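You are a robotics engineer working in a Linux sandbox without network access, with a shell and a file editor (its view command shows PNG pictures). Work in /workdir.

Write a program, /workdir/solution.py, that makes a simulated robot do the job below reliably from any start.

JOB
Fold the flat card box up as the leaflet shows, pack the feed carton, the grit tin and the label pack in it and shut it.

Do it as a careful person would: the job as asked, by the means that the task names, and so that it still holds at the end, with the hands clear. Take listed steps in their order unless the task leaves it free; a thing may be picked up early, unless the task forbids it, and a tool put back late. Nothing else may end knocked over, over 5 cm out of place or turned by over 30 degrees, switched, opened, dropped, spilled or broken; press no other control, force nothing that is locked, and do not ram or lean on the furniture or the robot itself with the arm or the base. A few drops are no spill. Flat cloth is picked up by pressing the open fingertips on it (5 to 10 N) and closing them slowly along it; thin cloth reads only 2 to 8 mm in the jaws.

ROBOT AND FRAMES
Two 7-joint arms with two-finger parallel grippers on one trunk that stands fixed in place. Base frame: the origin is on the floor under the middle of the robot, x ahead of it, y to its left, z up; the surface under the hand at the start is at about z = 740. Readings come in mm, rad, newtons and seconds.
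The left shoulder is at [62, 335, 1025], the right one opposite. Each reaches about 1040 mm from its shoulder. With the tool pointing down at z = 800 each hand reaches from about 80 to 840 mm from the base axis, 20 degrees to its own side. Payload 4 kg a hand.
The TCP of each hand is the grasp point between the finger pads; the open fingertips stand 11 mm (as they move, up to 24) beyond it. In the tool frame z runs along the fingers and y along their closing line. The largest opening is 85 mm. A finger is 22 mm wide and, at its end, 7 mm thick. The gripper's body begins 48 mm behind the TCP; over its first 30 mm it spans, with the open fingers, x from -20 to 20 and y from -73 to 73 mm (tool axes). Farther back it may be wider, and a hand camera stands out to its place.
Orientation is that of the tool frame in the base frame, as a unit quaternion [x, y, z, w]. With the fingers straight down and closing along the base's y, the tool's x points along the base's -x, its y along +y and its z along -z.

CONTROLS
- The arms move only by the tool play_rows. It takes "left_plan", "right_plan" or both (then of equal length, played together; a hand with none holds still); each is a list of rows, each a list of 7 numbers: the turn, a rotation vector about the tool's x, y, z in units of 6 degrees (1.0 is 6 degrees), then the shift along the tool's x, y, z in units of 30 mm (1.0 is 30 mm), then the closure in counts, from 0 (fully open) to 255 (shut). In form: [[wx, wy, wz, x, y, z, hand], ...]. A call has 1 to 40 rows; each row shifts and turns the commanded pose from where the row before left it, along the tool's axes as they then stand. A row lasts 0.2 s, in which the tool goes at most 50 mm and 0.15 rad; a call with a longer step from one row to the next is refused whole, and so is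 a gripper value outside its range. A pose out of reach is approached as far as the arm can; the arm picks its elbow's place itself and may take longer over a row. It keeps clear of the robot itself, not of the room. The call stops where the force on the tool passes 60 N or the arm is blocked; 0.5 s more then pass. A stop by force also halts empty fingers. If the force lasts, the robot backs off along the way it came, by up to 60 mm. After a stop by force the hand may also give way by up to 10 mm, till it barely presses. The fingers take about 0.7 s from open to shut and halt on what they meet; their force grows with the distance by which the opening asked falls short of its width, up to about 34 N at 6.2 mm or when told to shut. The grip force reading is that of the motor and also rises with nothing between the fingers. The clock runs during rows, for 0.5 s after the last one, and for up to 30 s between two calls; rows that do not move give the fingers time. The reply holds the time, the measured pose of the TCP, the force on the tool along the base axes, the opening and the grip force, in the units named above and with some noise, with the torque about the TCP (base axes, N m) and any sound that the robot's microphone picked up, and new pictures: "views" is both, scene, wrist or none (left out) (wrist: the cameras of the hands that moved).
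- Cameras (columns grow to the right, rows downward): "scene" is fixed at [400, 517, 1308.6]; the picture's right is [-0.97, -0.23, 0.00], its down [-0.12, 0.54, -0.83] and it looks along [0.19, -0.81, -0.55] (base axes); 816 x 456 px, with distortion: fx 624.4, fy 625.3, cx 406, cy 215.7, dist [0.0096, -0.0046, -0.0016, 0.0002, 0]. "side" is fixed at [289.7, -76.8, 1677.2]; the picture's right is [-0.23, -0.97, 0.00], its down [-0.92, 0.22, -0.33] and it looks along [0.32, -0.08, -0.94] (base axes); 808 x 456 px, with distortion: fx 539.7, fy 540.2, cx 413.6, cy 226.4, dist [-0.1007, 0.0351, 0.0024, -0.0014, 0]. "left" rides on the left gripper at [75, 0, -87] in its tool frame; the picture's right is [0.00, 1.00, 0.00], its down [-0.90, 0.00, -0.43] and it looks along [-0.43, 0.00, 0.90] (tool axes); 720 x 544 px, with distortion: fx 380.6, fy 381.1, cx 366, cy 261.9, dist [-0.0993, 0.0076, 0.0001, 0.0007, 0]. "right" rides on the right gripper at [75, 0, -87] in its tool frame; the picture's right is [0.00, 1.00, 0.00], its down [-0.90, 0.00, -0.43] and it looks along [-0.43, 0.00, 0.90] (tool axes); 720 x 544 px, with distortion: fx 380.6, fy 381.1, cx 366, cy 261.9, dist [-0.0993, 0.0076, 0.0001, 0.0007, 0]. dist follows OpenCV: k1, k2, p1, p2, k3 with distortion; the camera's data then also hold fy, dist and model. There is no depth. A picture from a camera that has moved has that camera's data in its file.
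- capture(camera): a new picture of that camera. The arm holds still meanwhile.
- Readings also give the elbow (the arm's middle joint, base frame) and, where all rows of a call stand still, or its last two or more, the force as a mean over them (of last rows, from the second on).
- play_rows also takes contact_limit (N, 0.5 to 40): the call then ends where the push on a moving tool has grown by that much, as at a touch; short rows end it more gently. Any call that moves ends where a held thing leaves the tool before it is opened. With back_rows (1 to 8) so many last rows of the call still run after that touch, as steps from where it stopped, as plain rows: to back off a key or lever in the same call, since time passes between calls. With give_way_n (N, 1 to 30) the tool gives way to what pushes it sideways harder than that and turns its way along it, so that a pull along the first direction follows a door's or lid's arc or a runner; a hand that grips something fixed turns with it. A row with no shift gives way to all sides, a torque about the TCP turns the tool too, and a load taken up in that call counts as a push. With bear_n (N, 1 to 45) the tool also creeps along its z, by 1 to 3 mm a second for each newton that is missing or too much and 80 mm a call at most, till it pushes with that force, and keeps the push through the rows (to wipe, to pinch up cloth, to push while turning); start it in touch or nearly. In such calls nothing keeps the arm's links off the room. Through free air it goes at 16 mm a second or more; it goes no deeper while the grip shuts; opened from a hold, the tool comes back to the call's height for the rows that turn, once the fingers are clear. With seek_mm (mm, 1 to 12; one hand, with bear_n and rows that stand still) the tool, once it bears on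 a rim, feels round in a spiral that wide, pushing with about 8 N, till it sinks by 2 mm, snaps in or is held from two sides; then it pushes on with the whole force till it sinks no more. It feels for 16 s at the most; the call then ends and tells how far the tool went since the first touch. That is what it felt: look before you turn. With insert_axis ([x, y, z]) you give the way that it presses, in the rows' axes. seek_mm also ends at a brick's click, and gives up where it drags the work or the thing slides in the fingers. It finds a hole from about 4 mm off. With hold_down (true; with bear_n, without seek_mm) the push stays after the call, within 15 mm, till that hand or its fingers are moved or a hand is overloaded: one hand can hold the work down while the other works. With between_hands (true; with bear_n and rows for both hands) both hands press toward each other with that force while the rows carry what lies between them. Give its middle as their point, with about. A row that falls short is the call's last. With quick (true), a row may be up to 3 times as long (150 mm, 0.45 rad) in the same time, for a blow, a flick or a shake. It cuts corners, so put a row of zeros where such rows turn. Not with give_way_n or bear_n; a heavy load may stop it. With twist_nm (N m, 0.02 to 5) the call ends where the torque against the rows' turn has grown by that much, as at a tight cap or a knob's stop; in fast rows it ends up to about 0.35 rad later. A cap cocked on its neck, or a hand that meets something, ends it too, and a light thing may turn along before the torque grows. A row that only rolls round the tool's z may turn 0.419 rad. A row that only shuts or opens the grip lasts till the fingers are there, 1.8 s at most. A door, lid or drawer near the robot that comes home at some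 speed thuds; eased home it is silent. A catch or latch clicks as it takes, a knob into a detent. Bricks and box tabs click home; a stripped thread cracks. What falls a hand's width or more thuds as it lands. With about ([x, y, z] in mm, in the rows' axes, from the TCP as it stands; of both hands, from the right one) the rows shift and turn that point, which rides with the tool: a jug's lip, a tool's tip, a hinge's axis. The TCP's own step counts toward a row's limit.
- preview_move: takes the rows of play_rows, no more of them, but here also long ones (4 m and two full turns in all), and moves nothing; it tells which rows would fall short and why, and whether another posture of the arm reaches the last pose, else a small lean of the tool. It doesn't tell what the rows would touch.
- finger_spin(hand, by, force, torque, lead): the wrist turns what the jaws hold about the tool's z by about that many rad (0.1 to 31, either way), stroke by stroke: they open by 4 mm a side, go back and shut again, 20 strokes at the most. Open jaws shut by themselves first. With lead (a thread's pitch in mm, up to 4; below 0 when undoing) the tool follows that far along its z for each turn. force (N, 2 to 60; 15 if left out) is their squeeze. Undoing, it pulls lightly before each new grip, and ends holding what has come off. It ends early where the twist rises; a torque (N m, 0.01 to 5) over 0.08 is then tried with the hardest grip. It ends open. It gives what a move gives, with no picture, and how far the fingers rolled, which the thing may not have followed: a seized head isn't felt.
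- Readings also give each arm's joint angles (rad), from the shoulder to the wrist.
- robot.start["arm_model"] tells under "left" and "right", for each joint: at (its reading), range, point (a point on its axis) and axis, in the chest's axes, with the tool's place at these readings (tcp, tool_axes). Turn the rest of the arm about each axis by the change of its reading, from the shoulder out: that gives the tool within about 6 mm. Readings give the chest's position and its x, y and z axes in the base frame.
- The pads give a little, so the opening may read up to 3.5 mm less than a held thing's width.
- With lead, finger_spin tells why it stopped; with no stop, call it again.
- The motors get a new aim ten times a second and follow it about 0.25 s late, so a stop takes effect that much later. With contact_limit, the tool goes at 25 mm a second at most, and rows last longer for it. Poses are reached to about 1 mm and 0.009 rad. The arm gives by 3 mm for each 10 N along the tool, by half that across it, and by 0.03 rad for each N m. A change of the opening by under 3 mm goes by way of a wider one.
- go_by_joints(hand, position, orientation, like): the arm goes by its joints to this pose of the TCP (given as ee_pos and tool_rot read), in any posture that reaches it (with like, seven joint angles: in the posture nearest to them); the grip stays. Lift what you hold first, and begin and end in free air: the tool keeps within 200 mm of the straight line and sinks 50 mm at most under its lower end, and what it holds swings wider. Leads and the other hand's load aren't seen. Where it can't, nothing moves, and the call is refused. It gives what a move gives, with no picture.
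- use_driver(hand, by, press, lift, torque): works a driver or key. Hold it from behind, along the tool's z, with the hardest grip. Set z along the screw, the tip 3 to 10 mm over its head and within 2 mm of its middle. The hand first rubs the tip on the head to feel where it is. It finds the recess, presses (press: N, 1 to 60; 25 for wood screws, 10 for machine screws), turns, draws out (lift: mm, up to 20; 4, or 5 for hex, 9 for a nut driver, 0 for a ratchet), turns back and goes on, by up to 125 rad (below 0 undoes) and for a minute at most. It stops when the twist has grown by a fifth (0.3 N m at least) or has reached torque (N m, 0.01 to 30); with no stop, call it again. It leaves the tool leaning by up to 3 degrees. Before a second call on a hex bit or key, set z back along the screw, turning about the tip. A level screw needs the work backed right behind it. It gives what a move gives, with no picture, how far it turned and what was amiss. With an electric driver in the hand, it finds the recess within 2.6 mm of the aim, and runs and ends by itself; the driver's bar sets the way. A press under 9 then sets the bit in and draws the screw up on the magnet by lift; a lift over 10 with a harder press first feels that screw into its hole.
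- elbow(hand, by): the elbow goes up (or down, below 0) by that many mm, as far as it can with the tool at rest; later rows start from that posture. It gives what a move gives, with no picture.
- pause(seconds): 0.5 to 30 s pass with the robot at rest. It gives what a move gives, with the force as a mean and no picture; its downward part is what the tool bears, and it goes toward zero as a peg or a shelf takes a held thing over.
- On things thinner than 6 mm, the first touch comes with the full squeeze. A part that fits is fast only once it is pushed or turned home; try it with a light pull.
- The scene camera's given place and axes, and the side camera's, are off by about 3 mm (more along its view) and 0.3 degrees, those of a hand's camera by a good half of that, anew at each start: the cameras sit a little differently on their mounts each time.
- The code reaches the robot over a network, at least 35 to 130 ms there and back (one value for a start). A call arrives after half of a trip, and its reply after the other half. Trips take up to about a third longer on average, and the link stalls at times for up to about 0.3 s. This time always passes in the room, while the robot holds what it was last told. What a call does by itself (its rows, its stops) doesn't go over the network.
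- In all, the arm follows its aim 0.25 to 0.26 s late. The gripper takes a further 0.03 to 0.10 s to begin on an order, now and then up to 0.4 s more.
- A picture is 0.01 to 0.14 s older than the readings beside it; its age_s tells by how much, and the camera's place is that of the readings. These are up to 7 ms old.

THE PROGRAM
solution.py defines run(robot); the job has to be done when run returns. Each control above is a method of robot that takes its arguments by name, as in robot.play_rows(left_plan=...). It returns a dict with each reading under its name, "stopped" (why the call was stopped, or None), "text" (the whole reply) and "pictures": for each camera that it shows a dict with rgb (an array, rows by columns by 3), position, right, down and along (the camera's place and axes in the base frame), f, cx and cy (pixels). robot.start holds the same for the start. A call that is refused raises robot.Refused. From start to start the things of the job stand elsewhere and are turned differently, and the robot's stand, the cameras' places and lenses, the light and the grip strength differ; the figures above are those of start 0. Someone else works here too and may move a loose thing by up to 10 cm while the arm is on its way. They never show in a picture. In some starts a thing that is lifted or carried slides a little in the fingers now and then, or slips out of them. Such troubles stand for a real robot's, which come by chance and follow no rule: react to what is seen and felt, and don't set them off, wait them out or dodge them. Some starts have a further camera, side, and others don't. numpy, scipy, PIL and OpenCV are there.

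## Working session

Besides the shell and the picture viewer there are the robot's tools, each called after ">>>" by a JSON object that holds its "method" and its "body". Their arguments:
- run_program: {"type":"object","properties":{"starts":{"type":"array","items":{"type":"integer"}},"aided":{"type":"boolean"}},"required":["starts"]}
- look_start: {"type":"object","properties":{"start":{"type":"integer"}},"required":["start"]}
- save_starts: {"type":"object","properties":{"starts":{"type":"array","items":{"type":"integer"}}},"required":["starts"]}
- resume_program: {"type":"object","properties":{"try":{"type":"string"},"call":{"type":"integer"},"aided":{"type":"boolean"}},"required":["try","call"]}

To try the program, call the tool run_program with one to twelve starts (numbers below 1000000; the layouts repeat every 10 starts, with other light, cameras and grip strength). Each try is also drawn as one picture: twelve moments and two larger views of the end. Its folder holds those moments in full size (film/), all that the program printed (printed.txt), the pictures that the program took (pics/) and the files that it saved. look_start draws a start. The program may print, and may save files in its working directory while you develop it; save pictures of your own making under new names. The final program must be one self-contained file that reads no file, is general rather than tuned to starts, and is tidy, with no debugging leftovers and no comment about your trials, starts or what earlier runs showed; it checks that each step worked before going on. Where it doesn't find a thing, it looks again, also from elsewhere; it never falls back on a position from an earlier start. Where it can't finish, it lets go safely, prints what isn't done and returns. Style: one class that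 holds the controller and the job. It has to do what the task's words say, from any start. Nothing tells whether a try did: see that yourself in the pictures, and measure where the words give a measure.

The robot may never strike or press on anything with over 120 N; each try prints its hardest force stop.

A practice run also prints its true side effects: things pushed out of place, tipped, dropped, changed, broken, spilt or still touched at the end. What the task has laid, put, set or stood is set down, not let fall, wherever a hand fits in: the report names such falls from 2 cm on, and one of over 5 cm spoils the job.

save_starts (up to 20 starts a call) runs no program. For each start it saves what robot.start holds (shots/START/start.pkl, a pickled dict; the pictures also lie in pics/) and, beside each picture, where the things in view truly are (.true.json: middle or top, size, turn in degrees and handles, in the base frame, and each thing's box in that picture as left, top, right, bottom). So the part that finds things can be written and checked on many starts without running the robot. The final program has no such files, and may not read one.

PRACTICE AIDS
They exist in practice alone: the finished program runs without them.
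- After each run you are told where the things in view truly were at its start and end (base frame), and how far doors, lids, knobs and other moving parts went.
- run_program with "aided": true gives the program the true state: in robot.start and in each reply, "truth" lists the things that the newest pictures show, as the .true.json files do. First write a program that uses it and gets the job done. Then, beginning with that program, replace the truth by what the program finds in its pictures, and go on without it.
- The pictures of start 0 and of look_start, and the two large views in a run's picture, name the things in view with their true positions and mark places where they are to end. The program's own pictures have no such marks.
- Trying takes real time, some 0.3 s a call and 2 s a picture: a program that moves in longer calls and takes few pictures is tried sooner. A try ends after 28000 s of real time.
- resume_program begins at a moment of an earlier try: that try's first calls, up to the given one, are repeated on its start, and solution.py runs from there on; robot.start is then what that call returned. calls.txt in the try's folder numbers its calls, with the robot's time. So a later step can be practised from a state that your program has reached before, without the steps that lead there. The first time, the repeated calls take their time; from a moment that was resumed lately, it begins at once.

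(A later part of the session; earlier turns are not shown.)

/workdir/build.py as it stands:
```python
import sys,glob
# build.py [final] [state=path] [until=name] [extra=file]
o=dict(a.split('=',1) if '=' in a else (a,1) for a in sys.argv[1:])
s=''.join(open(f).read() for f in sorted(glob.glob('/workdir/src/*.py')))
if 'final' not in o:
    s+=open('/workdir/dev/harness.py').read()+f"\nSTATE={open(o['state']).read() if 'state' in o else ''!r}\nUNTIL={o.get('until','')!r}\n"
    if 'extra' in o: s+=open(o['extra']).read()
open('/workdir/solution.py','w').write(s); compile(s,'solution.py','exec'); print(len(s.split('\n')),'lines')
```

View /workdir/pics/s.png

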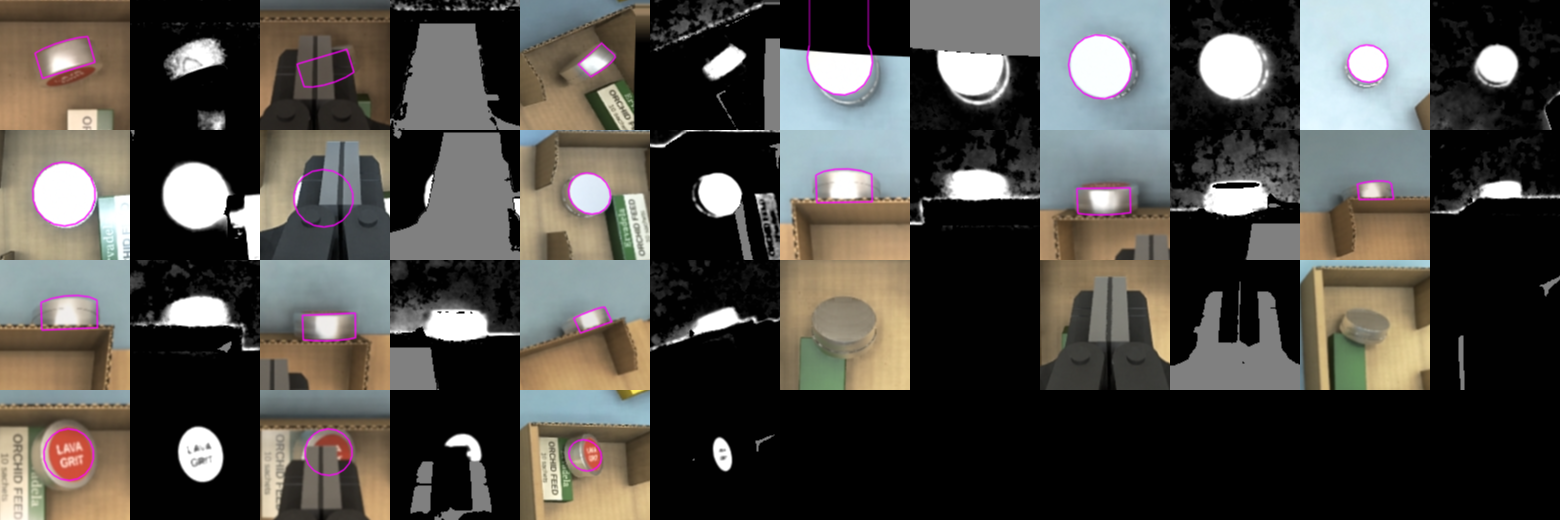

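```bash
cd /workdir && awk '$1>=274 && $1<=298' runs/060_start80/log.txt | grep -E "locate|RETREAT|pick_up|grasp" | cut -c1-190; echo; awk '$1>=402 && $1<=430' runs/060_start83/log.txt | grep -E "locate|RETREAT|pick_up|grasp" | cut -c1-190
```

```text
275 locate feed carton True q1.00 [ 540.2 -191.5    0.3   22.7    0.2    0. ] ([539.0, -188.0, 752.0], -157.0, 0) [-27.2 -29.9   0.3]
276 grasp Grasp(hand='right', spin=30, pitch=0, roll=0)
278 locate grit tin True q1.00 [ 702.7 -104.3    0.    -0.     0.     0. ] ([704.0, -104.0, 749.0], -10.0, 0) [156.5 -12.3   0. ]
279   pick_up r tip[156.7 -12.4  28.9] d[ 0.2 -0.1 -0.6] F[-0.2  0.9  0.8] g62.4
280   pick_up r tip[156.9 -12.2   1.1] d[ 0.4  0.1 -0.4] F[-0.2 -0.4 -0.7] g62.4
281   pick_up r tip[156.8 -11.9   2.1] d[0.3 0.3 0.6] F[-0.1 -0.6  0. ] g53.5
282   pick_up r tip[157.1 -12.2   0.4] d[0.5 0.1 0.8] F[-0.1 -1.3  1.5] g42.9
282 RETREAT <run_path>.Setback: the jaws haven't got it
297 locate grit tin True q1.00 [729.4 -38.2   0.   -0.4   0.    0. ] ([730.0, -38.0, 749.0], -10.0, 0) [207.3  37.7   0. ]
297 locate label pack True q1.00 [ 712.8 -265.6    0.   -70.7    0.     0. ] ([714.0, -265.0, 749.0], -71.0, 0) [ 104.4 -165.7    0. ]

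405 locate grit tin True q1.00 [ 567.8 -129.2    3.2   10.4    0.     0. ] ([569.0, -129.0, 752.0], 2.0, 0) [ 40.3 -18.9   3.2]
406 grasp Grasp(hand='right', spin=180, pitch=0, roll=16)
408 locate label pack True q1.00 [ 796.6 -161.1    0.   -87.6    0.     0. ] ([797.0, -161.0, 749.0], 92.0, 0) [259.6  53.9   0. ]
409   pick_up r tip[253.8  52.5  35.4] d[ 1.9 -0.3 -0.4] F[ 0.4 -0.3  0.4] g38.7
410   pick_up r tip[257.5  53.2  22.5] d[-2.1 -0.7 13.7] F[ 0.2  0.  -0.5] g38.7
410 RETREAT <run_path>.Setback: the fingers came down on something
425 locate label pack True q1.00 [ 745.7 -131.8   -0.1  -93.7    0.4    0. ] ([747.0, -132.0, 749.0], 86.0, 0) [215.1  16.1  -0.1]
427 grasp Grasp(hand='right', spin=180, pitch=10, roll=0)
429 locate label pack True q0.49 [ 746.9 -134.    -0.8  -95.5  -19.9    0. ] ([747.0, -132.0, 749.0], 86.0, 0) [215.9  18.4  -0.8]
430   pick_up r tip[213.2  24.2  29.6] d[-1.3  1.1 -0.6] F[ 0.1 -0.2 -0.8] g39.1
```

```bash
cd /workdir && python3 build.py && grep -c "Dropper" solution.py; cp -r src keep/src_061
```

```text
1525 lines
0
```

>>> {"method": "run_program", "body": {"starts": [90,91,92,93,94,95,96,97,98,99]}}

```text
start 90: the program ran to its end; ended at 691 s after 325 calls; force stops 0; side effects: none; picture: runs/061_start90/film.png
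truly, at the start (base frame, mm): flat card box middle [523.0, -253.0, 741.0], turned -3.0 degrees; feed carton middle [643.0, 53.0, 749.0], turned 148.0 degrees; flat card box inside top [523.0, -251.0, 743.0], turned -3.0 degrees; grit tin middle [704.0, -104.0, 749.0], turned -10.0 degrees; label pack middle [714.0, -265.0, 749.0], turned -71.0 degrees; flat card box inner wall middle [516.0, -404.0, 741.0], turned to 0.0 degrees (shut 90.0, open 0.0); flat card box wall top middle [517.0, -377.0, 741.0], turned to -0.0 degrees (shut 90.0, open 0.0); flat card box front wall middle [518.0, -349.0, 741.0], turned to -0.0 degrees (shut 90.0, open 0.0); flat card box right front ear middle [624.0, -355.0, 741.0], turned to -0.0 degrees (shut 90.0, open 0.0); flat card box left front ear middle [412.0, -345.0, 741.0], turned to -0.0 degrees (shut 90.0, open 0.0); flat card box left lid wing middle [437.0, -58.0, 741.0], turned to 0.0 degrees (shut 90.0, open 0.0); flat card box lid flap middle [536.0, 20.0, 741.0], turned to 0.0 degrees (shut 90.0, open 0.0); flat card box right side middle [629.0, -258.0, 741.0], turned to -0.0 degrees (shut 90.0, open 0.0); flat card box left side middle [417.0, -248.0, 741.0], turned to -0.0 degrees (shut 90.0, open 0.0); flat card box lid middle [532.0, -66.0, 741.0], turned to -0.0 degrees (shut 90.0, open 0.0); flat card box left back ear middle [422.0, -152.0, 741.0], turned to 0.0 degrees (shut 90.0, open 0.0)
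truly, at the end (base frame, mm): flat card box middle [439.0, -158.0, 741.0], turned -12.0 degrees; feed carton middle [408.0, -179.0, 752.0], turned 168.0 degrees; flat card box inside top [439.0, -156.0, 743.0], turned -12.0 degrees; grit tin middle [478.0, -187.0, 752.0], turned -53.0 degrees; label pack middle [448.0, -129.0, 752.0], turned 168.0 degrees; flat card box wall top middle [425.0, -225.0, 791.0], turned to 78.0 degrees (shut 90.0, open 0.0); flat card box left front ear middle [373.0, -214.0, 766.0], turned to 89.6 degrees (shut 90.0, open 0.0); flat card box front wall middle [424.0, -228.0, 766.0], turned to 89.6 degrees (shut 90.0, open 0.0); flat card box inner wall middle [425.0, -221.0, 768.0], turned to 101.0 degrees (shut 90.0, open 0.0); flat card box lid flap middle [426.0, -217.0, 769.0], turned to 86.8 degrees (shut 90.0, open 0.0); flat card box right front ear middle [476.0, -236.0, 766.0], turned to 89.6 degrees (shut 90.0, open 0.0); flat card box left lid wing middle [365.0, -138.0, 771.0], turned to 91.7 degrees (shut 90.0, open 0.0); flat card box lid middle [440.0, -151.0, 790.0], turned to 92.9 degrees (shut 90.0, open 0.0); flat card box left side middle [359.0, -141.0, 766.0], turned to 89.5 degrees (shut 90.0, open 0.0); flat card box left back ear middle [400.0, -80.0, 766.0], turned to 89.5 degrees (shut 90.0, open 0.0); flat card box back wall middle [454.0, -87.0, 766.0], turned to 87.5 degrees (shut 90.0, open 0.0)
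truly, parts that move: flat card box inner wall turns from 90 (shut) to 0 (open) degrees: 0 at the start, 0 to 143.6 on the way, 101 at the end; flat card box wall top turns from 90 (shut) to 0 (open) degrees: -0 at the start, -0 to 80.1 on the way, 78 at the end; flat card box front wall turns from 90 (shut) to 0 (open) degrees: -0 at the start, -0.1 to 90.6 on the way, 89.6 at the end; flat card box right front ear turns from 90 (shut) to 0 (open) degrees: -0 at the start, -13.6 to 149.1 on the way, 89.6 at the end; flat card box left front ear turns from 90 (shut) to 0 (open) degrees: -0 at the start, -20.8 to 149.1 on the way, 89.6 at the end; flat card box left lid wing turns from 90 (shut) to 0 (open) degrees: 0 at the start, 0 to 160.3 on the way, 91.7 at the end; flat card box lid flap turns from 90 (shut) to 0 (open) degrees: 0 at the start, -0.1 to 117.7 on the way, 86.8 at the end; flat card box right side turns from 90 (shut) to 0 (open) degrees: -0 at the start, -0 to 141.1 on the way, 89.3 at the end
The box is folded, packed and shut.
calls 325 t 691.0 cpu 33 wall 1215

start 91: the program ran to its end; ended at 635 s after 286 calls; force stops 0; side effects: none; picture: runs/061_start91/film.png
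truly, at the start (base frame, mm): flat card box middle [533.0, -49.0, 741.0], turned 9.0 degrees; feed carton middle [764.0, 108.0, 749.0], turned 61.0 degrees; flat card box inside top [533.0, -47.0, 743.0], turned 9.0 degrees; grit tin middle [709.0, 216.0, 749.0], turned 13.0 degrees; label pack middle [724.0, -26.0, 749.0], turned -91.0 degrees; flat card box inner wall middle [557.0, -199.0, 741.0], turned to 0.0 degrees (shut 90.0, open 0.0); flat card box left front ear middle [444.0, -162.0, 741.0], turned to -0.0 degrees (shut 90.0, open 0.0); flat card box wall top middle [553.0, -171.0, 741.0], turned to -0.0 degrees (shut 90.0, open 0.0); flat card box lid flap middle [490.0, 221.0, 741.0], turned to 0.0 degrees (shut 90.0, open 0.0); flat card box front wall middle [549.0, -144.0, 741.0], turned to -0.0 degrees (shut 90.0, open 0.0); flat card box lid middle [504.0, 136.0, 741.0], turned to -0.0 degrees (shut 90.0, open 0.0); flat card box right lid wing middle [597.0, 154.0, 741.0], turned to 0.0 degrees (shut 90.0, open 0.0); flat card box left lid wing middle [409.0, 124.0, 741.0], turned to 0.0 degrees (shut 90.0, open 0.0); flat card box left side middle [428.0, -66.0, 741.0], turned to -0.0 degrees (shut 90.0, open 0.0); flat card box right front ear middle [653.0, -128.0, 741.0], turned to -0.0 degrees (shut 90.0, open 0.0); flat card box back wall middle [518.0, 46.0, 741.0], turned to -0.0 degrees (shut 90.0, open 0.0)
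truly, at the end (base frame, mm): flat card box middle [521.0, -47.0, 741.0], turned 0.0 degrees; feed carton middle [493.0, -75.0, 752.0], turned 0.0 degrees; flat card box inside top [521.0, -45.0, 743.0], turned 0.0 degrees; grit tin middle [563.0, -68.0, 752.0], turned 9.0 degrees; label pack middle [521.0, -16.0, 752.0], turned -180.0 degrees; flat card box wall top middle [521.0, -115.0, 791.0], turned to 78.2 degrees (shut 90.0, open 0.0); flat card box left front ear middle [468.0, -115.0, 766.0], turned to 89.6 degrees (shut 90.0, open 0.0); flat card box front wall middle [521.0, -119.0, 766.0], turned to 89.5 degrees (shut 90.0, open 0.0); flat card box inner wall middle [521.0, -112.0, 768.0], turned to 100.8 degrees (shut 90.0, open 0.0); flat card box lid flap middle [521.0, -107.0, 769.0], turned to 86.5 degrees (shut 90.0, open 0.0); flat card box right front ear middle [573.0, -115.0, 766.0], turned to 89.6 degrees (shut 90.0, open 0.0); flat card box left lid wing middle [444.0, -43.0, 771.0], turned to 92.6 degrees (shut 90.0, open 0.0); flat card box left side middle [439.0, -47.0, 766.0], turned to 89.4 degrees (shut 90.0, open 0.0); flat card box lid middle [521.0, -40.0, 790.0], turned to 93.2 degrees (shut 90.0, open 0.0); flat card box left back ear middle [466.0, 21.0, 766.0], turned to 90.0 degrees (shut 90.0, open 0.0); flat card box back wall middle [521.0, 26.0, 766.0], turned to 87.5 degrees (shut 90.0, open 0.0)
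truly, parts that move: flat card box inner wall turns from 90 (shut) to 0 (open) degrees: 0 at the start, 0 to 146.4 on the way, 100.8 at the end; flat card box left front ear turns from 90 (shut) to 0 (open) degrees: -0 at the start, -18.9 to 151.7 on the way, 89.6 at the end; flat card box wall top turns from 90 (shut) to 0 (open) degrees: -0 at the start, -0 to 80.3 on the way, 78.2 at the end; flat card box lid flap turns from 90 (shut) to 0 (open) degrees: 0 at the start, 0 to 117 on the way, 86.5 at the end; flat card box front wall turns from 90 (shut) to 0 (open) degrees: -0 at the start, -0.2 to 90.6 on the way, 89.5 at the end; flat card box lid turns from 90 (shut) to 0 (open) degrees: -0 at the start, -0.4 to 93.2 on the way, 93.2 at the end; flat card box right lid wing turns from 90 (shut) to 0 (open) degrees: 0 at the start, 0 to 158.1 on the way, 90.4 at the end; flat card box left lid wing turns from 90 (shut) to 0 (open) degrees: 0 at the start, 0 to 161.6 on the way, 92.6 at the end
The box is folded, packed and shut.
calls 286 t 635.2 cpu 29 wall 1177

start 92: the program ran to its end; ended at 671 s after 305 calls; force stops 0; side effects: none; picture: runs/061_start92/film.png
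truly, at the start (base frame, mm): flat card box middle [658.0, -100.0, 741.0], turned -178.0 degrees; feed carton middle [669.0, 166.0, 749.0], turned 99.0 degrees; flat card box inside top [658.0, -102.0, 743.0], turned -178.0 degrees; grit tin middle [774.0, 182.0, 749.0], turned 176.0 degrees; label pack middle [832.0, 28.0, 749.0], turned 89.0 degrees; flat card box right back ear middle [554.0, -199.0, 741.0], turned to 0.0 degrees (shut 90.0, open 0.0); flat card box right side middle [551.0, -103.0, 741.0], turned to -0.0 degrees (shut 90.0, open 0.0); flat card box right lid wing middle [568.0, -293.0, 741.0], turned to 0.0 degrees (shut 90.0, open 0.0); flat card box right front ear middle [549.0, -6.0, 741.0], turned to -0.0 degrees (shut 90.0, open 0.0); red tray middle [640.0, 465.0, 760.0], turned -90.0 degrees; flat card box back wall middle [660.0, -197.0, 741.0], turned to -0.0 degrees (shut 90.0, open 0.0); flat card box inner wall middle [653.0, 51.0, 741.0], turned to 0.0 degrees (shut 90.0, open 0.0); flat card box wall top middle [654.0, 24.0, 741.0], turned to -0.0 degrees (shut 90.0, open 0.0); flat card box lid middle [663.0, -288.0, 741.0], turned to 0.0 degrees (shut 90.0, open 0.0); flat card box front wall middle [655.0, -4.0, 741.0], turned to -0.0 degrees (shut 90.0, open 0.0)
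truly, at the end (base frame, mm): flat card box middle [547.0, -52.0, 741.0], turned -163.0 degrees; feed carton middle [515.0, -34.0, 752.0], turned 17.0 degrees; flat card box inside top [548.0, -54.0, 743.0], turned -163.0 degrees; grit tin middle [583.0, -19.0, 752.0], turned -170.0 degrees; label pack middle [553.0, -82.0, 752.0], turned 16.0 degrees; flat card box wall top middle [527.0, 13.0, 791.0], turned to 79.0 degrees (shut 90.0, open 0.0); flat card box right front ear middle [477.0, -2.0, 766.0], turned to 89.6 degrees (shut 90.0, open 0.0); flat card box front wall middle [526.0, 17.0, 766.0], turned to 89.5 degrees (shut 90.0, open 0.0); flat card box inner wall middle [528.0, 10.0, 768.0], turned to 100.0 degrees (shut 90.0, open 0.0); flat card box lid flap middle [530.0, 6.0, 770.0], turned to 87.0 degrees (shut 90.0, open 0.0); flat card box left front ear middle [578.0, 29.0, 766.0], turned to 89.6 degrees (shut 90.0, open 0.0); flat card box right lid wing middle [476.0, -78.0, 772.0], turned to 93.2 degrees (shut 90.0, open 0.0); flat card box lid middle [550.0, -59.0, 790.0], turned to 92.7 degrees (shut 90.0, open 0.0); flat card box right side middle [469.0, -76.0, 766.0], turned to 89.2 degrees (shut 90.0, open 0.0); flat card box right back ear middle [516.0, -133.0, 766.0], turned to 89.7 degrees (shut 90.0, open 0.0); flat card box back wall middle [569.0, -121.0, 766.0], turned to 87.5 degrees (shut 90.0, open 0.0)
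truly, parts that move: flat card box right back ear turns from 90 (shut) to 0 (open) degrees: 0 at the start, -17.2 to 172 on the way, 89.7 at the end; flat card box right side turns from 90 (shut) to 0 (open) degrees: -0 at the start, -0 to 142.2 on the way, 89.2 at the end; flat card box right lid wing turns from 90 (shut) to 0 (open) degrees: 0 at the start, 0 to 162.9 on the way, 93.2 at the end; flat card box right front ear turns from 90 (shut) to 0 (open) degrees: -0 at the start, -17.2 to 149.2 on the way, 89.6 at the end; flat card box back wall turns from 90 (shut) to 0 (open) degrees: -0 at the start, -0.8 to 90.6 on the way, 87.5 at the end; flat card box inner wall turns from 90 (shut) to 0 (open) degrees: 0 at the start, 0 to 147.2 on the way, 100 at the end; flat card box wall top turns from 90 (shut) to 0 (open) degrees: -0 at the start, -0 to 79.5 on the way, 79 at the end; flat card box lid turns from 90 (shut) to 0 (open) degrees: 0 at the start, -0.2 to 92.7 on the way, 92.7 at the end
The box is folded, packed and shut.
calls 305 t 671.1 cpu 29 wall 1218

start 93: the program ran to its end; ended at 696 s after 323 calls; force stops 0; side effects: none; picture: runs/061_start93/film.png
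truly, at the start (base frame, mm): flat card box middle [645.0, -249.0, 741.0], turned -176.0 degrees; feed carton middle [709.0, 132.0, 749.0], turned 33.0 degrees; flat card box inside top [645.0, -251.0, 743.0], turned -176.0 degrees; grit tin middle [650.0, 24.0, 749.0], turned 1.0 degrees; label pack middle [797.0, -161.0, 749.0], turned 92.0 degrees; flat card box right back ear middle [545.0, -351.0, 741.0], turned to 0.0 degrees (shut 90.0, open 0.0); flat card box right side middle [539.0, -256.0, 741.0], turned to -0.0 degrees (shut 90.0, open 0.0); flat card box right lid wing middle [562.0, -445.0, 741.0], turned to 0.0 degrees (shut 90.0, open 0.0); flat card box back wall middle [651.0, -345.0, 741.0], turned to -0.0 degrees (shut 90.0, open 0.0); flat card box right front ear middle [533.0, -158.0, 741.0], turned to -0.0 degrees (shut 90.0, open 0.0); flat card box lid middle [657.0, -436.0, 741.0], turned to 0.0 degrees (shut 90.0, open 0.0); flat card box front wall middle [639.0, -153.0, 741.0], turned to -0.0 degrees (shut 90.0, open 0.0); flat card box inner wall middle [636.0, -98.0, 741.0], turned to 0.0 degrees (shut 90.0, open 0.0); red tray middle [540.0, 365.0, 760.0], turned -90.0 degrees; flat card box wall top middle [637.0, -125.0, 741.0], turned to -0.0 degrees (shut 90.0, open 0.0); flat card box lid flap middle [662.0, -522.0, 741.0], turned to 0.0 degrees (shut 90.0, open 0.0)
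truly, at the end (base frame, mm): flat card box middle [533.0, -149.0, 741.0], turned -168.0 degrees; feed carton middle [501.0, -127.0, 752.0], turned 12.0 degrees; flat card box inside top [534.0, -151.0, 743.0], turned -168.0 degrees; grit tin middle [569.0, -122.0, 752.0], turned 3.0 degrees; label pack middle [539.0, -178.0, 752.0], turned 12.0 degrees; flat card box wall top middle [519.0, -82.0, 791.0], turned to 78.1 degrees (shut 90.0, open 0.0); flat card box right front ear middle [468.0, -93.0, 766.0], turned to 89.6 degrees (shut 90.0, open 0.0); flat card box front wall middle [518.0, -79.0, 766.0], turned to 89.5 degrees (shut 90.0, open 0.0); flat card box inner wall middle [520.0, -86.0, 768.0], turned to 100.8 degrees (shut 90.0, open 0.0); flat card box lid flap middle [521.0, -90.0, 770.0], turned to 87.0 degrees (shut 90.0, open 0.0); flat card box left front ear middle [571.0, -71.0, 766.0], turned to 89.6 degrees (shut 90.0, open 0.0); flat card box lid middle [535.0, -156.0, 790.0], turned to 92.7 degrees (shut 90.0, open 0.0); flat card box right lid wing middle [459.0, -169.0, 772.0], turned to 90.7 degrees (shut 90.0, open 0.0); flat card box right side middle [453.0, -166.0, 766.0], turned to 89.2 degrees (shut 90.0, open 0.0); flat card box right back ear middle [494.0, -227.0, 766.0], turned to 89.7 degrees (shut 90.0, open 0.0); flat card box back wall middle [548.0, -220.0, 766.0], turned to 87.4 degrees (shut 90.0, open 0.0)
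truly, parts that move: flat card box right back ear turns from 90 (shut) to 0 (open) degrees: 0 at the start, -22.5 to 170.3 on the way, 89.7 at the end; flat card box right side turns from 90 (shut) to 0 (open) degrees: -0 at the start, -0 to 144.2 on the way, 89.2 at the end; flat card box right lid wing turns from 90 (shut) to 0 (open) degrees: 0 at the start, 0 to 158.7 on the way, 90.7 at the end; flat card box back wall turns from 90 (shut) to 0 (open) degrees: -0 at the start, -0.7 to 90.6 on the way, 87.4 at the end; flat card box right front ear turns from 90 (shut) to 0 (open) degrees: -0 at the start, -22.6 to 149.6 on the way, 89.6 at the end; flat card box lid turns from 90 (shut) to 0 (open) degrees: 0 at the start, -0.3 to 92.7 on the way, 92.7 at the end; flat card box front wall turns from 90 (shut) to 0 (open) degrees: -0 at the start, -0.2 to 91.3 on the way, 89.5 at the end; flat card box inner wall turns from 90 (shut) to 0 (open) degrees: 0 at the start, 0 to 147.2 on the way, 100.8 at the end
The box is folded, packed and shut.
calls 323 t 695.6 cpu 33 wall 1250

start 94: the program ran to its end; ended at 659 s after 292 calls; force stops 0; side effects: none; picture: runs/061_start94/film.png
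truly, at the start (base frame, mm): flat card box middle [608.0, -64.0, 741.0], turned 13.0 degrees; feed carton middle [746.0, 172.0, 749.0], turned 88.0 degrees; flat card box inside top [608.0, -62.0, 743.0], turned 13.0 degrees; grit tin middle [782.0, -36.0, 749.0], turned -80.0 degrees; label pack middle [676.0, -314.0, 749.0], turned -167.0 degrees; flat card box left front ear middle [527.0, -182.0, 741.0], turned to -0.0 degrees (shut 90.0, open 0.0); flat card box inner wall middle [642.0, -211.0, 741.0], turned to 0.0 degrees (shut 90.0, open 0.0); flat card box wall top middle [636.0, -185.0, 741.0], turned to -0.0 degrees (shut 90.0, open 0.0); flat card box front wall middle [630.0, -157.0, 741.0], turned to -0.0 degrees (shut 90.0, open 0.0); flat card box left lid wing middle [473.0, 100.0, 741.0], turned to 0.0 degrees (shut 90.0, open 0.0); flat card box left side middle [505.0, -87.0, 741.0], turned to -0.0 degrees (shut 90.0, open 0.0); flat card box lid flap middle [547.0, 203.0, 741.0], turned to 0.0 degrees (shut 90.0, open 0.0); flat card box lid middle [566.0, 119.0, 741.0], turned to -0.0 degrees (shut 90.0, open 0.0); flat card box right front ear middle [734.0, -135.0, 741.0], turned to -0.0 degrees (shut 90.0, open 0.0); flat card box left back ear middle [484.0, 6.0, 741.0], turned to 0.0 degrees (shut 90.0, open 0.0); flat card box back wall middle [587.0, 30.0, 741.0], turned to -0.0 degrees (shut 90.0, open 0.0)
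truly, at the end (base frame, mm): flat card box middle [529.0, -87.0, 741.0], turned 0.0 degrees; feed carton middle [503.0, -117.0, 752.0], turned 1.0 degrees; flat card box inside top [529.0, -85.0, 743.0], turned 0.0 degrees; grit tin middle [570.0, -110.0, 752.0], turned -99.0 degrees; label pack middle [529.0, -58.0, 752.0], turned -180.0 degrees; flat card box wall top middle [529.0, -155.0, 791.0], turned to 78.9 degrees (shut 90.0, open 0.0); flat card box left front ear middle [477.0, -155.0, 766.0], turned to 89.6 degrees (shut 90.0, open 0.0); flat card box front wall middle [529.0, -158.0, 766.0], turned to 89.5 degrees (shut 90.0, open 0.0); flat card box lid flap middle [529.0, -147.0, 772.0], turned to 87.6 degrees (shut 90.0, open 0.0); flat card box inner wall middle [529.0, -151.0, 768.0], turned to 100.1 degrees (shut 90.0, open 0.0); flat card box right front ear middle [582.0, -155.0, 766.0], turned to 89.6 degrees (shut 90.0, open 0.0); flat card box left lid wing middle [452.0, -82.0, 773.0], turned to 90.3 degrees (shut 90.0, open 0.0); flat card box lid middle [529.0, -79.0, 791.0], turned to 92.0 degrees (shut 90.0, open 0.0); flat card box left side middle [447.0, -86.0, 766.0], turned to 89.2 degrees (shut 90.0, open 0.0); flat card box left back ear middle [475.0, -18.0, 766.0], turned to 89.4 degrees (shut 90.0, open 0.0); flat card box back wall middle [529.0, -14.0, 766.0], turned to 87.4 degrees (shut 90.0, open 0.0)
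truly, parts that move: flat card box left front ear turns from 90 (shut) to 0 (open) degrees: -0 at the start, -9.4 to 151 on the way, 89.6 at the end; flat card box inner wall turns from 90 (shut) to 0 (open) degrees: 0 at the start, 0 to 144.1 on the way, 100.1 at the end; flat card box wall top turns from 90 (shut) to 0 (open) degrees: -0 at the start, -0 to 80.6 on the way, 78.9 at the end; flat card box front wall turns from 90 (shut) to 0 (open) degrees: -0 at the start, -0.2 to 90.6 on the way, 89.5 at the end; flat card box left lid wing turns from 90 (shut) to 0 (open) degrees: 0 at the start, 0 to 157.5 on the way, 90.3 at the end; flat card box left side turns from 90 (shut) to 0 (open) degrees: -0 at the start, -0 to 139 on the way, 89.2 at the end; flat card box lid flap turns from 90 (shut) to 0 (open) degrees: 0 at the start, 0 to 114 on the way, 87.6 at the end; flat card box lid turns from 90 (shut) to 0 (open) degrees: -0 at the start, -0.3 to 92 on the way, 92 at the end
The box is folded, packed and shut.
calls 292 t 658.8 cpu 26 wall 1161

start 95: the program ran to its end; ended at 641 s after 292 calls; force stops 0; side effects: none; picture: runs/061_start95/film.png
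truly, at the start (base frame, mm): flat card box middle [512.0, -74.0, 741.0], turned -18.0 degrees; feed carton middle [727.0, 192.0, 749.0], turned 67.0 degrees; flat card box inside top [513.0, -72.0, 743.0], turned -18.0 degrees; grit tin middle [739.0, 83.0, 749.0], turned -93.0 degrees; label pack middle [630.0, -259.0, 749.0], turned -81.0 degrees; flat card box left lid wing middle [482.0, 137.0, 741.0], turned to 0.0 degrees (shut 90.0, open 0.0); flat card box left back ear middle [442.0, 51.0, 741.0], turned to 0.0 degrees (shut 90.0, open 0.0); flat card box wall top middle [473.0, -191.0, 741.0], turned to -0.0 degrees (shut 90.0, open 0.0); flat card box front wall middle [482.0, -165.0, 741.0], turned to -0.0 degrees (shut 90.0, open 0.0); flat card box inner wall middle [464.0, -218.0, 741.0], turned to 0.0 degrees (shut 90.0, open 0.0); flat card box left front ear middle [381.0, -133.0, 741.0], turned to -0.0 degrees (shut 90.0, open 0.0); flat card box lid middle [571.0, 104.0, 741.0], turned to -0.0 degrees (shut 90.0, open 0.0); flat card box back wall middle [543.0, 18.0, 741.0], turned to -0.0 degrees (shut 90.0, open 0.0); flat card box left side middle [412.0, -40.0, 741.0], turned to -0.0 degrees (shut 90.0, open 0.0); flat card box lid flap middle [599.0, 186.0, 741.0], turned to 0.0 degrees (shut 90.0, open 0.0); flat card box right front ear middle [582.0, -200.0, 741.0], turned to -0.0 degrees (shut 90.0, open 0.0)
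truly, at the end (base frame, mm): flat card box middle [521.0, -76.0, 741.0], turned 1.0 degrees; feed carton middle [495.0, -104.0, 752.0], turned 1.0 degrees; flat card box inside top [521.0, -74.0, 743.0], turned 1.0 degrees; grit tin middle [562.0, -96.0, 752.0], turned -96.0 degrees; label pack middle [522.0, -47.0, 752.0], turned 1.0 degrees; flat card box wall top middle [522.0, -144.0, 791.0], turned to 79.4 degrees (shut 90.0, open 0.0); flat card box left front ear middle [469.0, -144.0, 766.0], turned to 89.6 degrees (shut 90.0, open 0.0); flat card box front wall middle [522.0, -147.0, 766.0], turned to 89.5 degrees (shut 90.0, open 0.0); flat card box inner wall middle [522.0, -140.0, 768.0], turned to 99.6 degrees (shut 90.0, open 0.0); flat card box lid flap middle [522.0, -136.0, 770.0], turned to 87.0 degrees (shut 90.0, open 0.0); flat card box right front ear middle [574.0, -144.0, 766.0], turned to 89.6 degrees (shut 90.0, open 0.0); flat card box left lid wing middle [444.0, -72.0, 772.0], turned to 90.3 degrees (shut 90.0, open 0.0); flat card box lid middle [521.0, -68.0, 790.0], turned to 92.7 degrees (shut 90.0, open 0.0); flat card box left side middle [439.0, -76.0, 766.0], turned to 89.3 degrees (shut 90.0, open 0.0); flat card box left back ear middle [466.0, -8.0, 766.0], turned to 89.6 degrees (shut 90.0, open 0.0); flat card box back wall middle [520.0, -3.0, 766.0], turned to 87.4 degrees (shut 90.0, open 0.0)
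truly, parts that move: flat card box left lid wing turns from 90 (shut) to 0 (open) degrees: 0 at the start, 0 to 158 on the way, 90.3 at the end; flat card box left back ear turns from 90 (shut) to 0 (open) degrees: 0 at the start, -19 to 172 on the way, 89.6 at the end; flat card box wall top turns from 90 (shut) to 0 (open) degrees: -0 at the start, -0 to 81.2 on the way, 79.4 at the end; flat card box front wall turns from 90 (shut) to 0 (open) degrees: -0 at the start, -0.2 to 91.6 on the way, 89.5 at the end; flat card box inner wall turns from 90 (shut) to 0 (open) degrees: 0 at the start, 0 to 144.9 on the way, 99.6 at the end; flat card box left front ear turns from 90 (shut) to 0 (open) degrees: -0 at the start, -19.1 to 149.9 on the way, 89.6 at the end; flat card box lid turns from 90 (shut) to 0 (open) degrees: -0 at the start, -0.2 to 92.7 on the way, 92.7 at the end; flat card box back wall turns from 90 (shut) to 0 (open) degrees: -0 at the start, -1 to 90.6 on the way, 87.4 at the end
The box is folded, packed and shut.
calls 292 t 640.6 cpu 26 wall 1145

start 96: the program ran to its end; ended at 660 s after 289 calls; force stops 0; side effects: none; picture: runs/061_start96/film.png
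truly, at the start (base frame, mm): flat card box middle [601.0, 90.0, 741.0], turned 172.0 degrees; feed carton middle [792.0, 202.0, 749.0], turned -114.0 degrees; flat card box inside top [601.0, 88.0, 743.0], turned 172.0 degrees; grit tin middle [811.0, -68.0, 749.0], turned -93.0 degrees; label pack middle [732.0, -230.0, 749.0], turned -55.0 degrees; flat card box lid flap middle [561.0, -181.0, 741.0], turned to 0.0 degrees (shut 90.0, open 0.0); flat card box right front ear middle [511.0, 202.0, 741.0], turned to -0.0 degrees (shut 90.0, open 0.0); flat card box right side middle [496.0, 105.0, 741.0], turned to -0.0 degrees (shut 90.0, open 0.0); flat card box right lid wing middle [479.0, -85.0, 741.0], turned to 0.0 degrees (shut 90.0, open 0.0); flat card box lid middle [574.0, -95.0, 741.0], turned to 0.0 degrees (shut 90.0, open 0.0); flat card box front wall middle [615.0, 185.0, 741.0], turned to -0.0 degrees (shut 90.0, open 0.0); flat card box wall top middle [619.0, 213.0, 741.0], turned to -0.0 degrees (shut 90.0, open 0.0); flat card box inner wall middle [623.0, 240.0, 741.0], turned to 0.0 degrees (shut 90.0, open 0.0); flat card box left lid wing middle [668.0, -112.0, 741.0], turned to 0.0 degrees (shut 90.0, open 0.0); flat card box right back ear middle [483.0, 11.0, 741.0], turned to 0.0 degrees (shut 90.0, open 0.0); flat card box back wall middle [587.0, -5.0, 741.0], turned to -0.0 degrees (shut 90.0, open 0.0)
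truly, at the end (base frame, mm): flat card box middle [532.0, 58.0, 741.0], turned -169.0 degrees; feed carton middle [499.0, 79.0, 752.0], turned -169.0 degrees; flat card box inside top [532.0, 56.0, 743.0], turned -169.0 degrees; grit tin middle [570.0, 85.0, 752.0], turned -96.0 degrees; label pack middle [539.0, 29.0, 752.0], turned 11.0 degrees; flat card box wall top middle [518.0, 125.0, 791.0], turned to 78.4 degrees (shut 90.0, open 0.0); flat card box right front ear middle [466.0, 114.0, 766.0], turned to 89.6 degrees (shut 90.0, open 0.0); flat card box front wall middle [517.0, 128.0, 766.0], turned to 89.5 degrees (shut 90.0, open 0.0); flat card box lid flap middle [520.0, 117.0, 772.0], turned to 87.7 degrees (shut 90.0, open 0.0); flat card box inner wall middle [519.0, 121.0, 768.0], turned to 100.6 degrees (shut 90.0, open 0.0); flat card box left front ear middle [570.0, 135.0, 766.0], turned to 89.6 degrees (shut 90.0, open 0.0); flat card box right lid wing middle [457.0, 39.0, 773.0], turned to 90.8 degrees (shut 90.0, open 0.0); flat card box lid middle [533.0, 50.0, 791.0], turned to 91.8 degrees (shut 90.0, open 0.0); flat card box right side middle [451.0, 41.0, 766.0], turned to 89.2 degrees (shut 90.0, open 0.0); flat card box right back ear middle [492.0, -20.0, 766.0], turned to 89.4 degrees (shut 90.0, open 0.0); flat card box back wall middle [546.0, -14.0, 766.0], turned to 87.3 degrees (shut 90.0, open 0.0)
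truly, parts that move: flat card box lid flap turns from 90 (shut) to 0 (open) degrees: 0 at the start, 0 to 117 on the way, 87.7 at the end; flat card box right front ear turns from 90 (shut) to 0 (open) degrees: -0 at the start, -18.7 to 150.7 on the way, 89.6 at the end; flat card box right side turns from 90 (shut) to 0 (open) degrees: -0 at the start, -0 to 142.7 on the way, 89.2 at the end; flat card box right lid wing turns from 90 (shut) to 0 (open) degrees: 0 at the start, 0 to 158.8 on the way, 90.8 at the end; flat card box lid turns from 90 (shut) to 0 (open) degrees: 0 at the start, -0.3 to 91.8 on the way, 91.8 at the end; flat card box front wall turns from 90 (shut) to 0 (open) degrees: -0 at the start, -0.2 to 90.6 on the way, 89.5 at the end; flat card box wall top turns from 90 (shut) to 0 (open) degrees: -0 at the start, -0 to 80.4 on the way, 78.4 at the end; flat card box inner wall turns from 90 (shut) to 0 (open) degrees: 0 at the start, 0 to 147.9 on the way, 100.6 at the end
The box is folded, packed and shut.
calls 289 t 659.9 cpu 29 wall 1185

start 97: the program ran to its end; ended at 699 s after 324 calls; force stops 0; side effects: none; picture: runs/061_start97/film.png
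truly, at the start (base frame, mm): flat card box middle [576.0, -68.0, 741.0], turned 175.0 degrees; feed carton middle [691.0, 177.0, 749.0], turned 178.0 degrees; flat card box inside top [575.0, -70.0, 743.0], turned 175.0 degrees; grit tin middle [774.0, -88.0, 749.0], turned -1.0 degrees; label pack middle [791.0, 111.0, 749.0], turned 71.0 degrees; flat card box right lid wing middle [463.0, -249.0, 741.0], turned to 0.0 degrees (shut 90.0, open 0.0); flat card box lid middle [558.0, -254.0, 741.0], turned to 0.0 degrees (shut 90.0, open 0.0); flat card box right back ear middle [461.0, -153.0, 741.0], turned to 0.0 degrees (shut 90.0, open 0.0); flat card box lid flap middle [550.0, -340.0, 741.0], turned to 0.0 degrees (shut 90.0, open 0.0); flat card box back wall middle [567.0, -164.0, 741.0], turned to -0.0 degrees (shut 90.0, open 0.0); flat card box left lid wing middle [653.0, -266.0, 741.0], turned to 0.0 degrees (shut 90.0, open 0.0); flat card box right side middle [470.0, -58.0, 741.0], turned to -0.0 degrees (shut 90.0, open 0.0); flat card box left back ear middle [672.0, -173.0, 741.0], turned to 0.0 degrees (shut 90.0, open 0.0); flat card box right front ear middle [479.0, 39.0, 741.0], turned to -0.0 degrees (shut 90.0, open 0.0); flat card box left side middle [681.0, -78.0, 741.0], turned to -0.0 degrees (shut 90.0, open 0.0); flat card box inner wall middle [590.0, 83.0, 741.0], turned to 0.0 degrees (shut 90.0, open 0.0)
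truly, at the end (base frame, mm): flat card box middle [550.0, -24.0, 741.0], turned -174.0 degrees; feed carton middle [521.0, 1.0, 752.0], turned -174.0 degrees; flat card box inside top [550.0, -26.0, 743.0], turned -174.0 degrees; grit tin middle [589.0, 2.0, 752.0], turned 5.0 degrees; label pack middle [551.0, -52.0, 752.0], turned 7.0 degrees; flat card box wall top middle [542.0, 44.0, 791.0], turned to 79.0 degrees (shut 90.0, open 0.0); flat card box right front ear middle [490.0, 38.0, 766.0], turned to 89.6 degrees (shut 90.0, open 0.0); flat card box front wall middle [542.0, 47.0, 766.0], turned to 89.5 degrees (shut 90.0, open 0.0); flat card box inner wall middle [543.0, 40.0, 768.0], turned to 100.0 degrees (shut 90.0, open 0.0); flat card box lid flap middle [543.0, 36.0, 769.0], turned to 86.5 degrees (shut 90.0, open 0.0); flat card box left front ear middle [595.0, 49.0, 766.0], turned to 89.6 degrees (shut 90.0, open 0.0); flat card box right lid wing middle [475.0, -37.0, 771.0], turned to 93.9 degrees (shut 90.0, open 0.0); flat card box lid middle [551.0, -31.0, 790.0], turned to 93.2 degrees (shut 90.0, open 0.0); flat card box right side middle [468.0, -33.0, 766.0], turned to 89.4 degrees (shut 90.0, open 0.0); flat card box right back ear middle [503.0, -98.0, 766.0], turned to 89.6 degrees (shut 90.0, open 0.0); flat card box back wall middle [558.0, -97.0, 766.0], turned to 87.5 degrees (shut 90.0, open 0.0)
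truly, parts that move: flat card box right lid wing turns from 90 (shut) to 0 (open) degrees: 0 at the start, 0 to 164 on the way, 93.9 at the end; flat card box lid turns from 90 (shut) to 0 (open) degrees: 0 at the start, -0.2 to 93.2 on the way, 93.2 at the end; flat card box right back ear turns from 90 (shut) to 0 (open) degrees: 0 at the start, -19 to 172 on the way, 89.6 at the end; flat card box lid flap turns from 90 (shut) to 0 (open) degrees: 0 at the start, 0 to 119.7 on the way, 86.5 at the end; flat card box back wall turns from 90 (shut) to 0 (open) degrees: -0 at the start, -1 to 90.6 on the way, 87.5 at the end; flat card box left lid wing turns from 90 (shut) to 0 (open) degrees: 0 at the start, 0 to 162.7 on the way, 93 at the end; flat card box right side turns from 90 (shut) to 0 (open) degrees: -0 at the start, -0 to 142.9 on the way, 89.4 at the end; flat card box left back ear turns from 90 (shut) to 0 (open) degrees: 0 at the start, -11.3 to 171.4 on the way, 89.6 at the end
Setback in packing the grit tin: the jaws haven't got it
  at call 238
The box is folded, packed and shut.
calls 324 t 699.3 cpu 36 wall 1235

start 98: the program ran to its end; ended at 645 s after 289 calls; force stops 0; side effects: none; picture: runs/061_start98/film.png
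truly, at the start (base frame, mm): flat card box middle [543.0, -9.0, 741.0], turned 179.0 degrees; feed carton middle [729.0, 120.0, 749.0], turned 158.0 degrees; flat card box inside top [543.0, -11.0, 743.0], turned 179.0 degrees; grit tin middle [748.0, 40.0, 749.0], turned 23.0 degrees; label pack middle [741.0, -59.0, 749.0], turned 75.0 degrees; flat card box lid middle [540.0, -196.0, 741.0], turned to 0.0 degrees (shut 90.0, open 0.0); flat card box back wall middle [541.0, -105.0, 741.0], turned to -0.0 degrees (shut 90.0, open 0.0); flat card box right lid wing middle [444.0, -198.0, 741.0], turned to 0.0 degrees (shut 90.0, open 0.0); flat card box right back ear middle [435.0, -103.0, 741.0], turned to 0.0 degrees (shut 90.0, open 0.0); flat card box left lid wing middle [635.0, -201.0, 741.0], turned to 0.0 degrees (shut 90.0, open 0.0); flat card box lid flap middle [539.0, -283.0, 741.0], turned to 0.0 degrees (shut 90.0, open 0.0); flat card box left back ear middle [647.0, -106.0, 741.0], turned to 0.0 degrees (shut 90.0, open 0.0); flat card box right side middle [437.0, -7.0, 741.0], turned to -0.0 degrees (shut 90.0, open 0.0); flat card box inner wall middle [545.0, 143.0, 741.0], turned to 0.0 degrees (shut 90.0, open 0.0); flat card box left side middle [649.0, -11.0, 741.0], turned to -0.0 degrees (shut 90.0, open 0.0); flat card box wall top middle [545.0, 115.0, 741.0], turned to -0.0 degrees (shut 90.0, open 0.0)
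truly, at the end (base frame, mm): flat card box middle [548.0, -6.0, 741.0], turned 179.0 degrees; feed carton middle [522.0, 22.0, 752.0], turned 178.0 degrees; flat card box inside top [548.0, -7.0, 743.0], turned 179.0 degrees; grit tin middle [592.0, 14.0, 752.0], turned 67.0 degrees; label pack middle [546.0, -34.0, 752.0], turned -1.0 degrees; flat card box wall top middle [549.0, 63.0, 791.0], turned to 79.2 degrees (shut 90.0, open 0.0); flat card box right front ear middle [496.0, 64.0, 766.0], turned to 89.6 degrees (shut 90.0, open 0.0); flat card box front wall middle [549.0, 66.0, 766.0], turned to 89.5 degrees (shut 90.0, open 0.0); flat card box inner wall middle [549.0, 59.0, 768.0], turned to 99.8 degrees (shut 90.0, open 0.0); flat card box lid flap middle [549.0, 54.0, 768.0], turned to 86.1 degrees (shut 90.0, open 0.0); flat card box left front ear middle [601.0, 62.0, 766.0], turned to 89.6 degrees (shut 90.0, open 0.0); flat card box lid middle [548.0, -13.0, 789.0], turned to 93.6 degrees (shut 90.0, open 0.0); flat card box right lid wing middle [472.0, -9.0, 771.0], turned to 93.1 degrees (shut 90.0, open 0.0); flat card box right side middle [466.0, -4.0, 766.0], turned to 89.4 degrees (shut 90.0, open 0.0); flat card box right back ear middle [492.0, -73.0, 766.0], turned to 89.4 degrees (shut 90.0, open 0.0); flat card box back wall middle [546.0, -78.0, 766.0], turned to 87.5 degrees (shut 90.0, open 0.0)
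truly, parts that move: flat card box lid turns from 90 (shut) to 0 (open) degrees: 0 at the start, -0.2 to 93.6 on the way, 93.6 at the end; flat card box back wall turns from 90 (shut) to 0 (open) degrees: -0 at the start, -0.8 to 90.6 on the way, 87.5 at the end; flat card box right lid wing turns from 90 (shut) to 0 (open) degrees: 0 at the start, 0 to 162.7 on the way, 93.1 at the end; flat card box right back ear turns from 90 (shut) to 0 (open) degrees: 0 at the start, -17.5 to 171.9 on the way, 89.4 at the end; flat card box left lid wing turns from 90 (shut) to 0 (open) degrees: 0 at the start, 0 to 157.7 on the way, 90.2 at the end; flat card box lid flap turns from 90 (shut) to 0 (open) degrees: 0 at the start, 0 to 118.1 on the way, 86.1 at the end; flat card box left back ear turns from 90 (shut) to 0 (open) degrees: 0 at the start, -10.3 to 172 on the way, 89.4 at the end; flat card box right side turns from 90 (shut) to 0 (open) degrees: -0 at the start, -0 to 142.3 on the way, 89.4 at the end
The box is folded, packed and shut.
calls 289 t 645.0 cpu 26 wall 1157

start 99: the program ran to its end; ended at 681 s after 309 calls; force stops 0; side effects: none; picture: runs/061_start99/film.png
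truly, at the start (base frame, mm): flat card box middle [470.0, 14.0, 741.0], turned -179.0 degrees; feed carton middle [697.0, 65.0, 749.0], turned 150.0 degrees; flat card box inside top [470.0, 12.0, 743.0], turned -179.0 degrees; grit tin middle [661.0, -39.0, 749.0], turned -87.0 degrees; label pack middle [702.0, -180.0, 749.0], turned -69.0 degrees; flat card box inner wall middle [466.0, 165.0, 741.0], turned to 0.0 degrees (shut 90.0, open 0.0); flat card box wall top middle [467.0, 138.0, 741.0], turned to -0.0 degrees (shut 90.0, open 0.0); flat card box front wall middle [467.0, 110.0, 741.0], turned to -0.0 degrees (shut 90.0, open 0.0); flat card box left front ear middle [573.0, 114.0, 741.0], turned to -0.0 degrees (shut 90.0, open 0.0); flat card box lid flap middle [476.0, -260.0, 741.0], turned to 0.0 degrees (shut 90.0, open 0.0); flat card box lid middle [474.0, -173.0, 741.0], turned to 0.0 degrees (shut 90.0, open 0.0); flat card box left lid wing middle [570.0, -174.0, 741.0], turned to 0.0 degrees (shut 90.0, open 0.0); flat card box right front ear middle [361.0, 109.0, 741.0], turned to -0.0 degrees (shut 90.0, open 0.0); flat card box right lid wing middle [379.0, -179.0, 741.0], turned to 0.0 degrees (shut 90.0, open 0.0); red tray middle [490.0, 365.0, 760.0], turned -90.0 degrees; flat card box left side middle [576.0, 16.0, 741.0], turned to -0.0 degrees (shut 90.0, open 0.0)
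truly, at the end (base frame, mm): flat card box middle [534.0, -26.0, 741.0], turned 168.0 degrees; feed carton middle [513.0, 6.0, 752.0], turned 168.0 degrees; flat card box inside top [534.0, -28.0, 743.0], turned 168.0 degrees; grit tin middle [583.0, -16.0, 752.0], turned -82.0 degrees; label pack middle [530.0, -56.0, 752.0], turned -12.0 degrees; flat card box wall top middle [548.0, 41.0, 791.0], turned to 78.2 degrees (shut 90.0, open 0.0); flat card box right front ear middle [497.0, 51.0, 766.0], turned to 89.6 degrees (shut 90.0, open 0.0); flat card box front wall middle [549.0, 44.0, 766.0], turned to 89.5 degrees (shut 90.0, open 0.0); flat card box inner wall middle [548.0, 37.0, 768.0], turned to 100.8 degrees (shut 90.0, open 0.0); flat card box lid flap middle [547.0, 33.0, 769.0], turned to 86.7 degrees (shut 90.0, open 0.0); flat card box left front ear middle [600.0, 30.0, 766.0], turned to 89.6 degrees (shut 90.0, open 0.0); flat card box right lid wing middle [459.0, -15.0, 771.0], turned to 91.7 degrees (shut 90.0, open 0.0); flat card box lid middle [533.0, -33.0, 790.0], turned to 93.0 degrees (shut 90.0, open 0.0); flat card box right side middle [454.0, -10.0, 766.0], turned to 89.3 degrees (shut 90.0, open 0.0); flat card box right back ear middle [467.0, -82.0, 766.0], turned to 89.5 degrees (shut 90.0, open 0.0); flat card box back wall middle [520.0, -98.0, 766.0], turned to 87.5 degrees (shut 90.0, open 0.0)
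truly, parts that move: flat card box inner wall turns from 90 (shut) to 0 (open) degrees: 0 at the start, 0 to 145.4 on the way, 100.8 at the end; flat card box wall top turns from 90 (shut) to 0 (open) degrees: -0 at the start, -0 to 80.3 on the way, 78.2 at the end; flat card box front wall turns from 90 (shut) to 0 (open) degrees: -0 at the start, -0.1 to 90.6 on the way, 89.5 at the end; flat card box left front ear turns from 90 (shut) to 0 (open) degrees: -0 at the start, -8.5 to 150.3 on the way, 89.6 at the end; flat card box lid flap turns from 90 (shut) to 0 (open) degrees: 0 at the start, 0 to 120.4 on the way, 86.7 at the end; flat card box lid turns from 90 (shut) to 0 (open) degrees: 0 at the start, -0.5 to 93 on the way, 93 at the end; flat card box left lid wing turns from 90 (shut) to 0 (open) degrees: 0 at the start, 0 to 161.3 on the way, 92.5 at the end; flat card box right front ear turns from 90 (shut) to 0 (open) degrees: -0 at the start, -20 to 148.7 on the way, 89.6 at the end
The box is folded, packed and shut.
calls 309 t 681.2 cpu 29 wall 1242
```

```bash
cd /workdir; python3 dev/audit.py 061 2>&1 | cut -c1-200 | head -70
```

```text
061_start90 (40, 'bear') FarSide place 510 -280 384; LockFronWall place 550 -154 384; RaisLid place 440 -154 348
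061_start91 (43, 'press_tabs') FarWing place 520 -42 0
061_start92 (49, 'press_tabs') FarSide place 550 -56 198
061_start93 (46, 'press_tabs') FarSide place 530 -154 192
061_start94 (39, 'bear') FarSide place 530 -84 0
061_start95 (39, 'bear') InneWall place 520 -70 360
061_start96 (38, 'bear') FarSide place 530 56 192
061_start97 (40, 'bear') FarSide place 550 -28 186; PackGritTin SETBACK the jaws haven't got it
061_start98 (39, 'bear') 
061_start99 (51, 'press_tabs') InneWall place 530 -28 168
```

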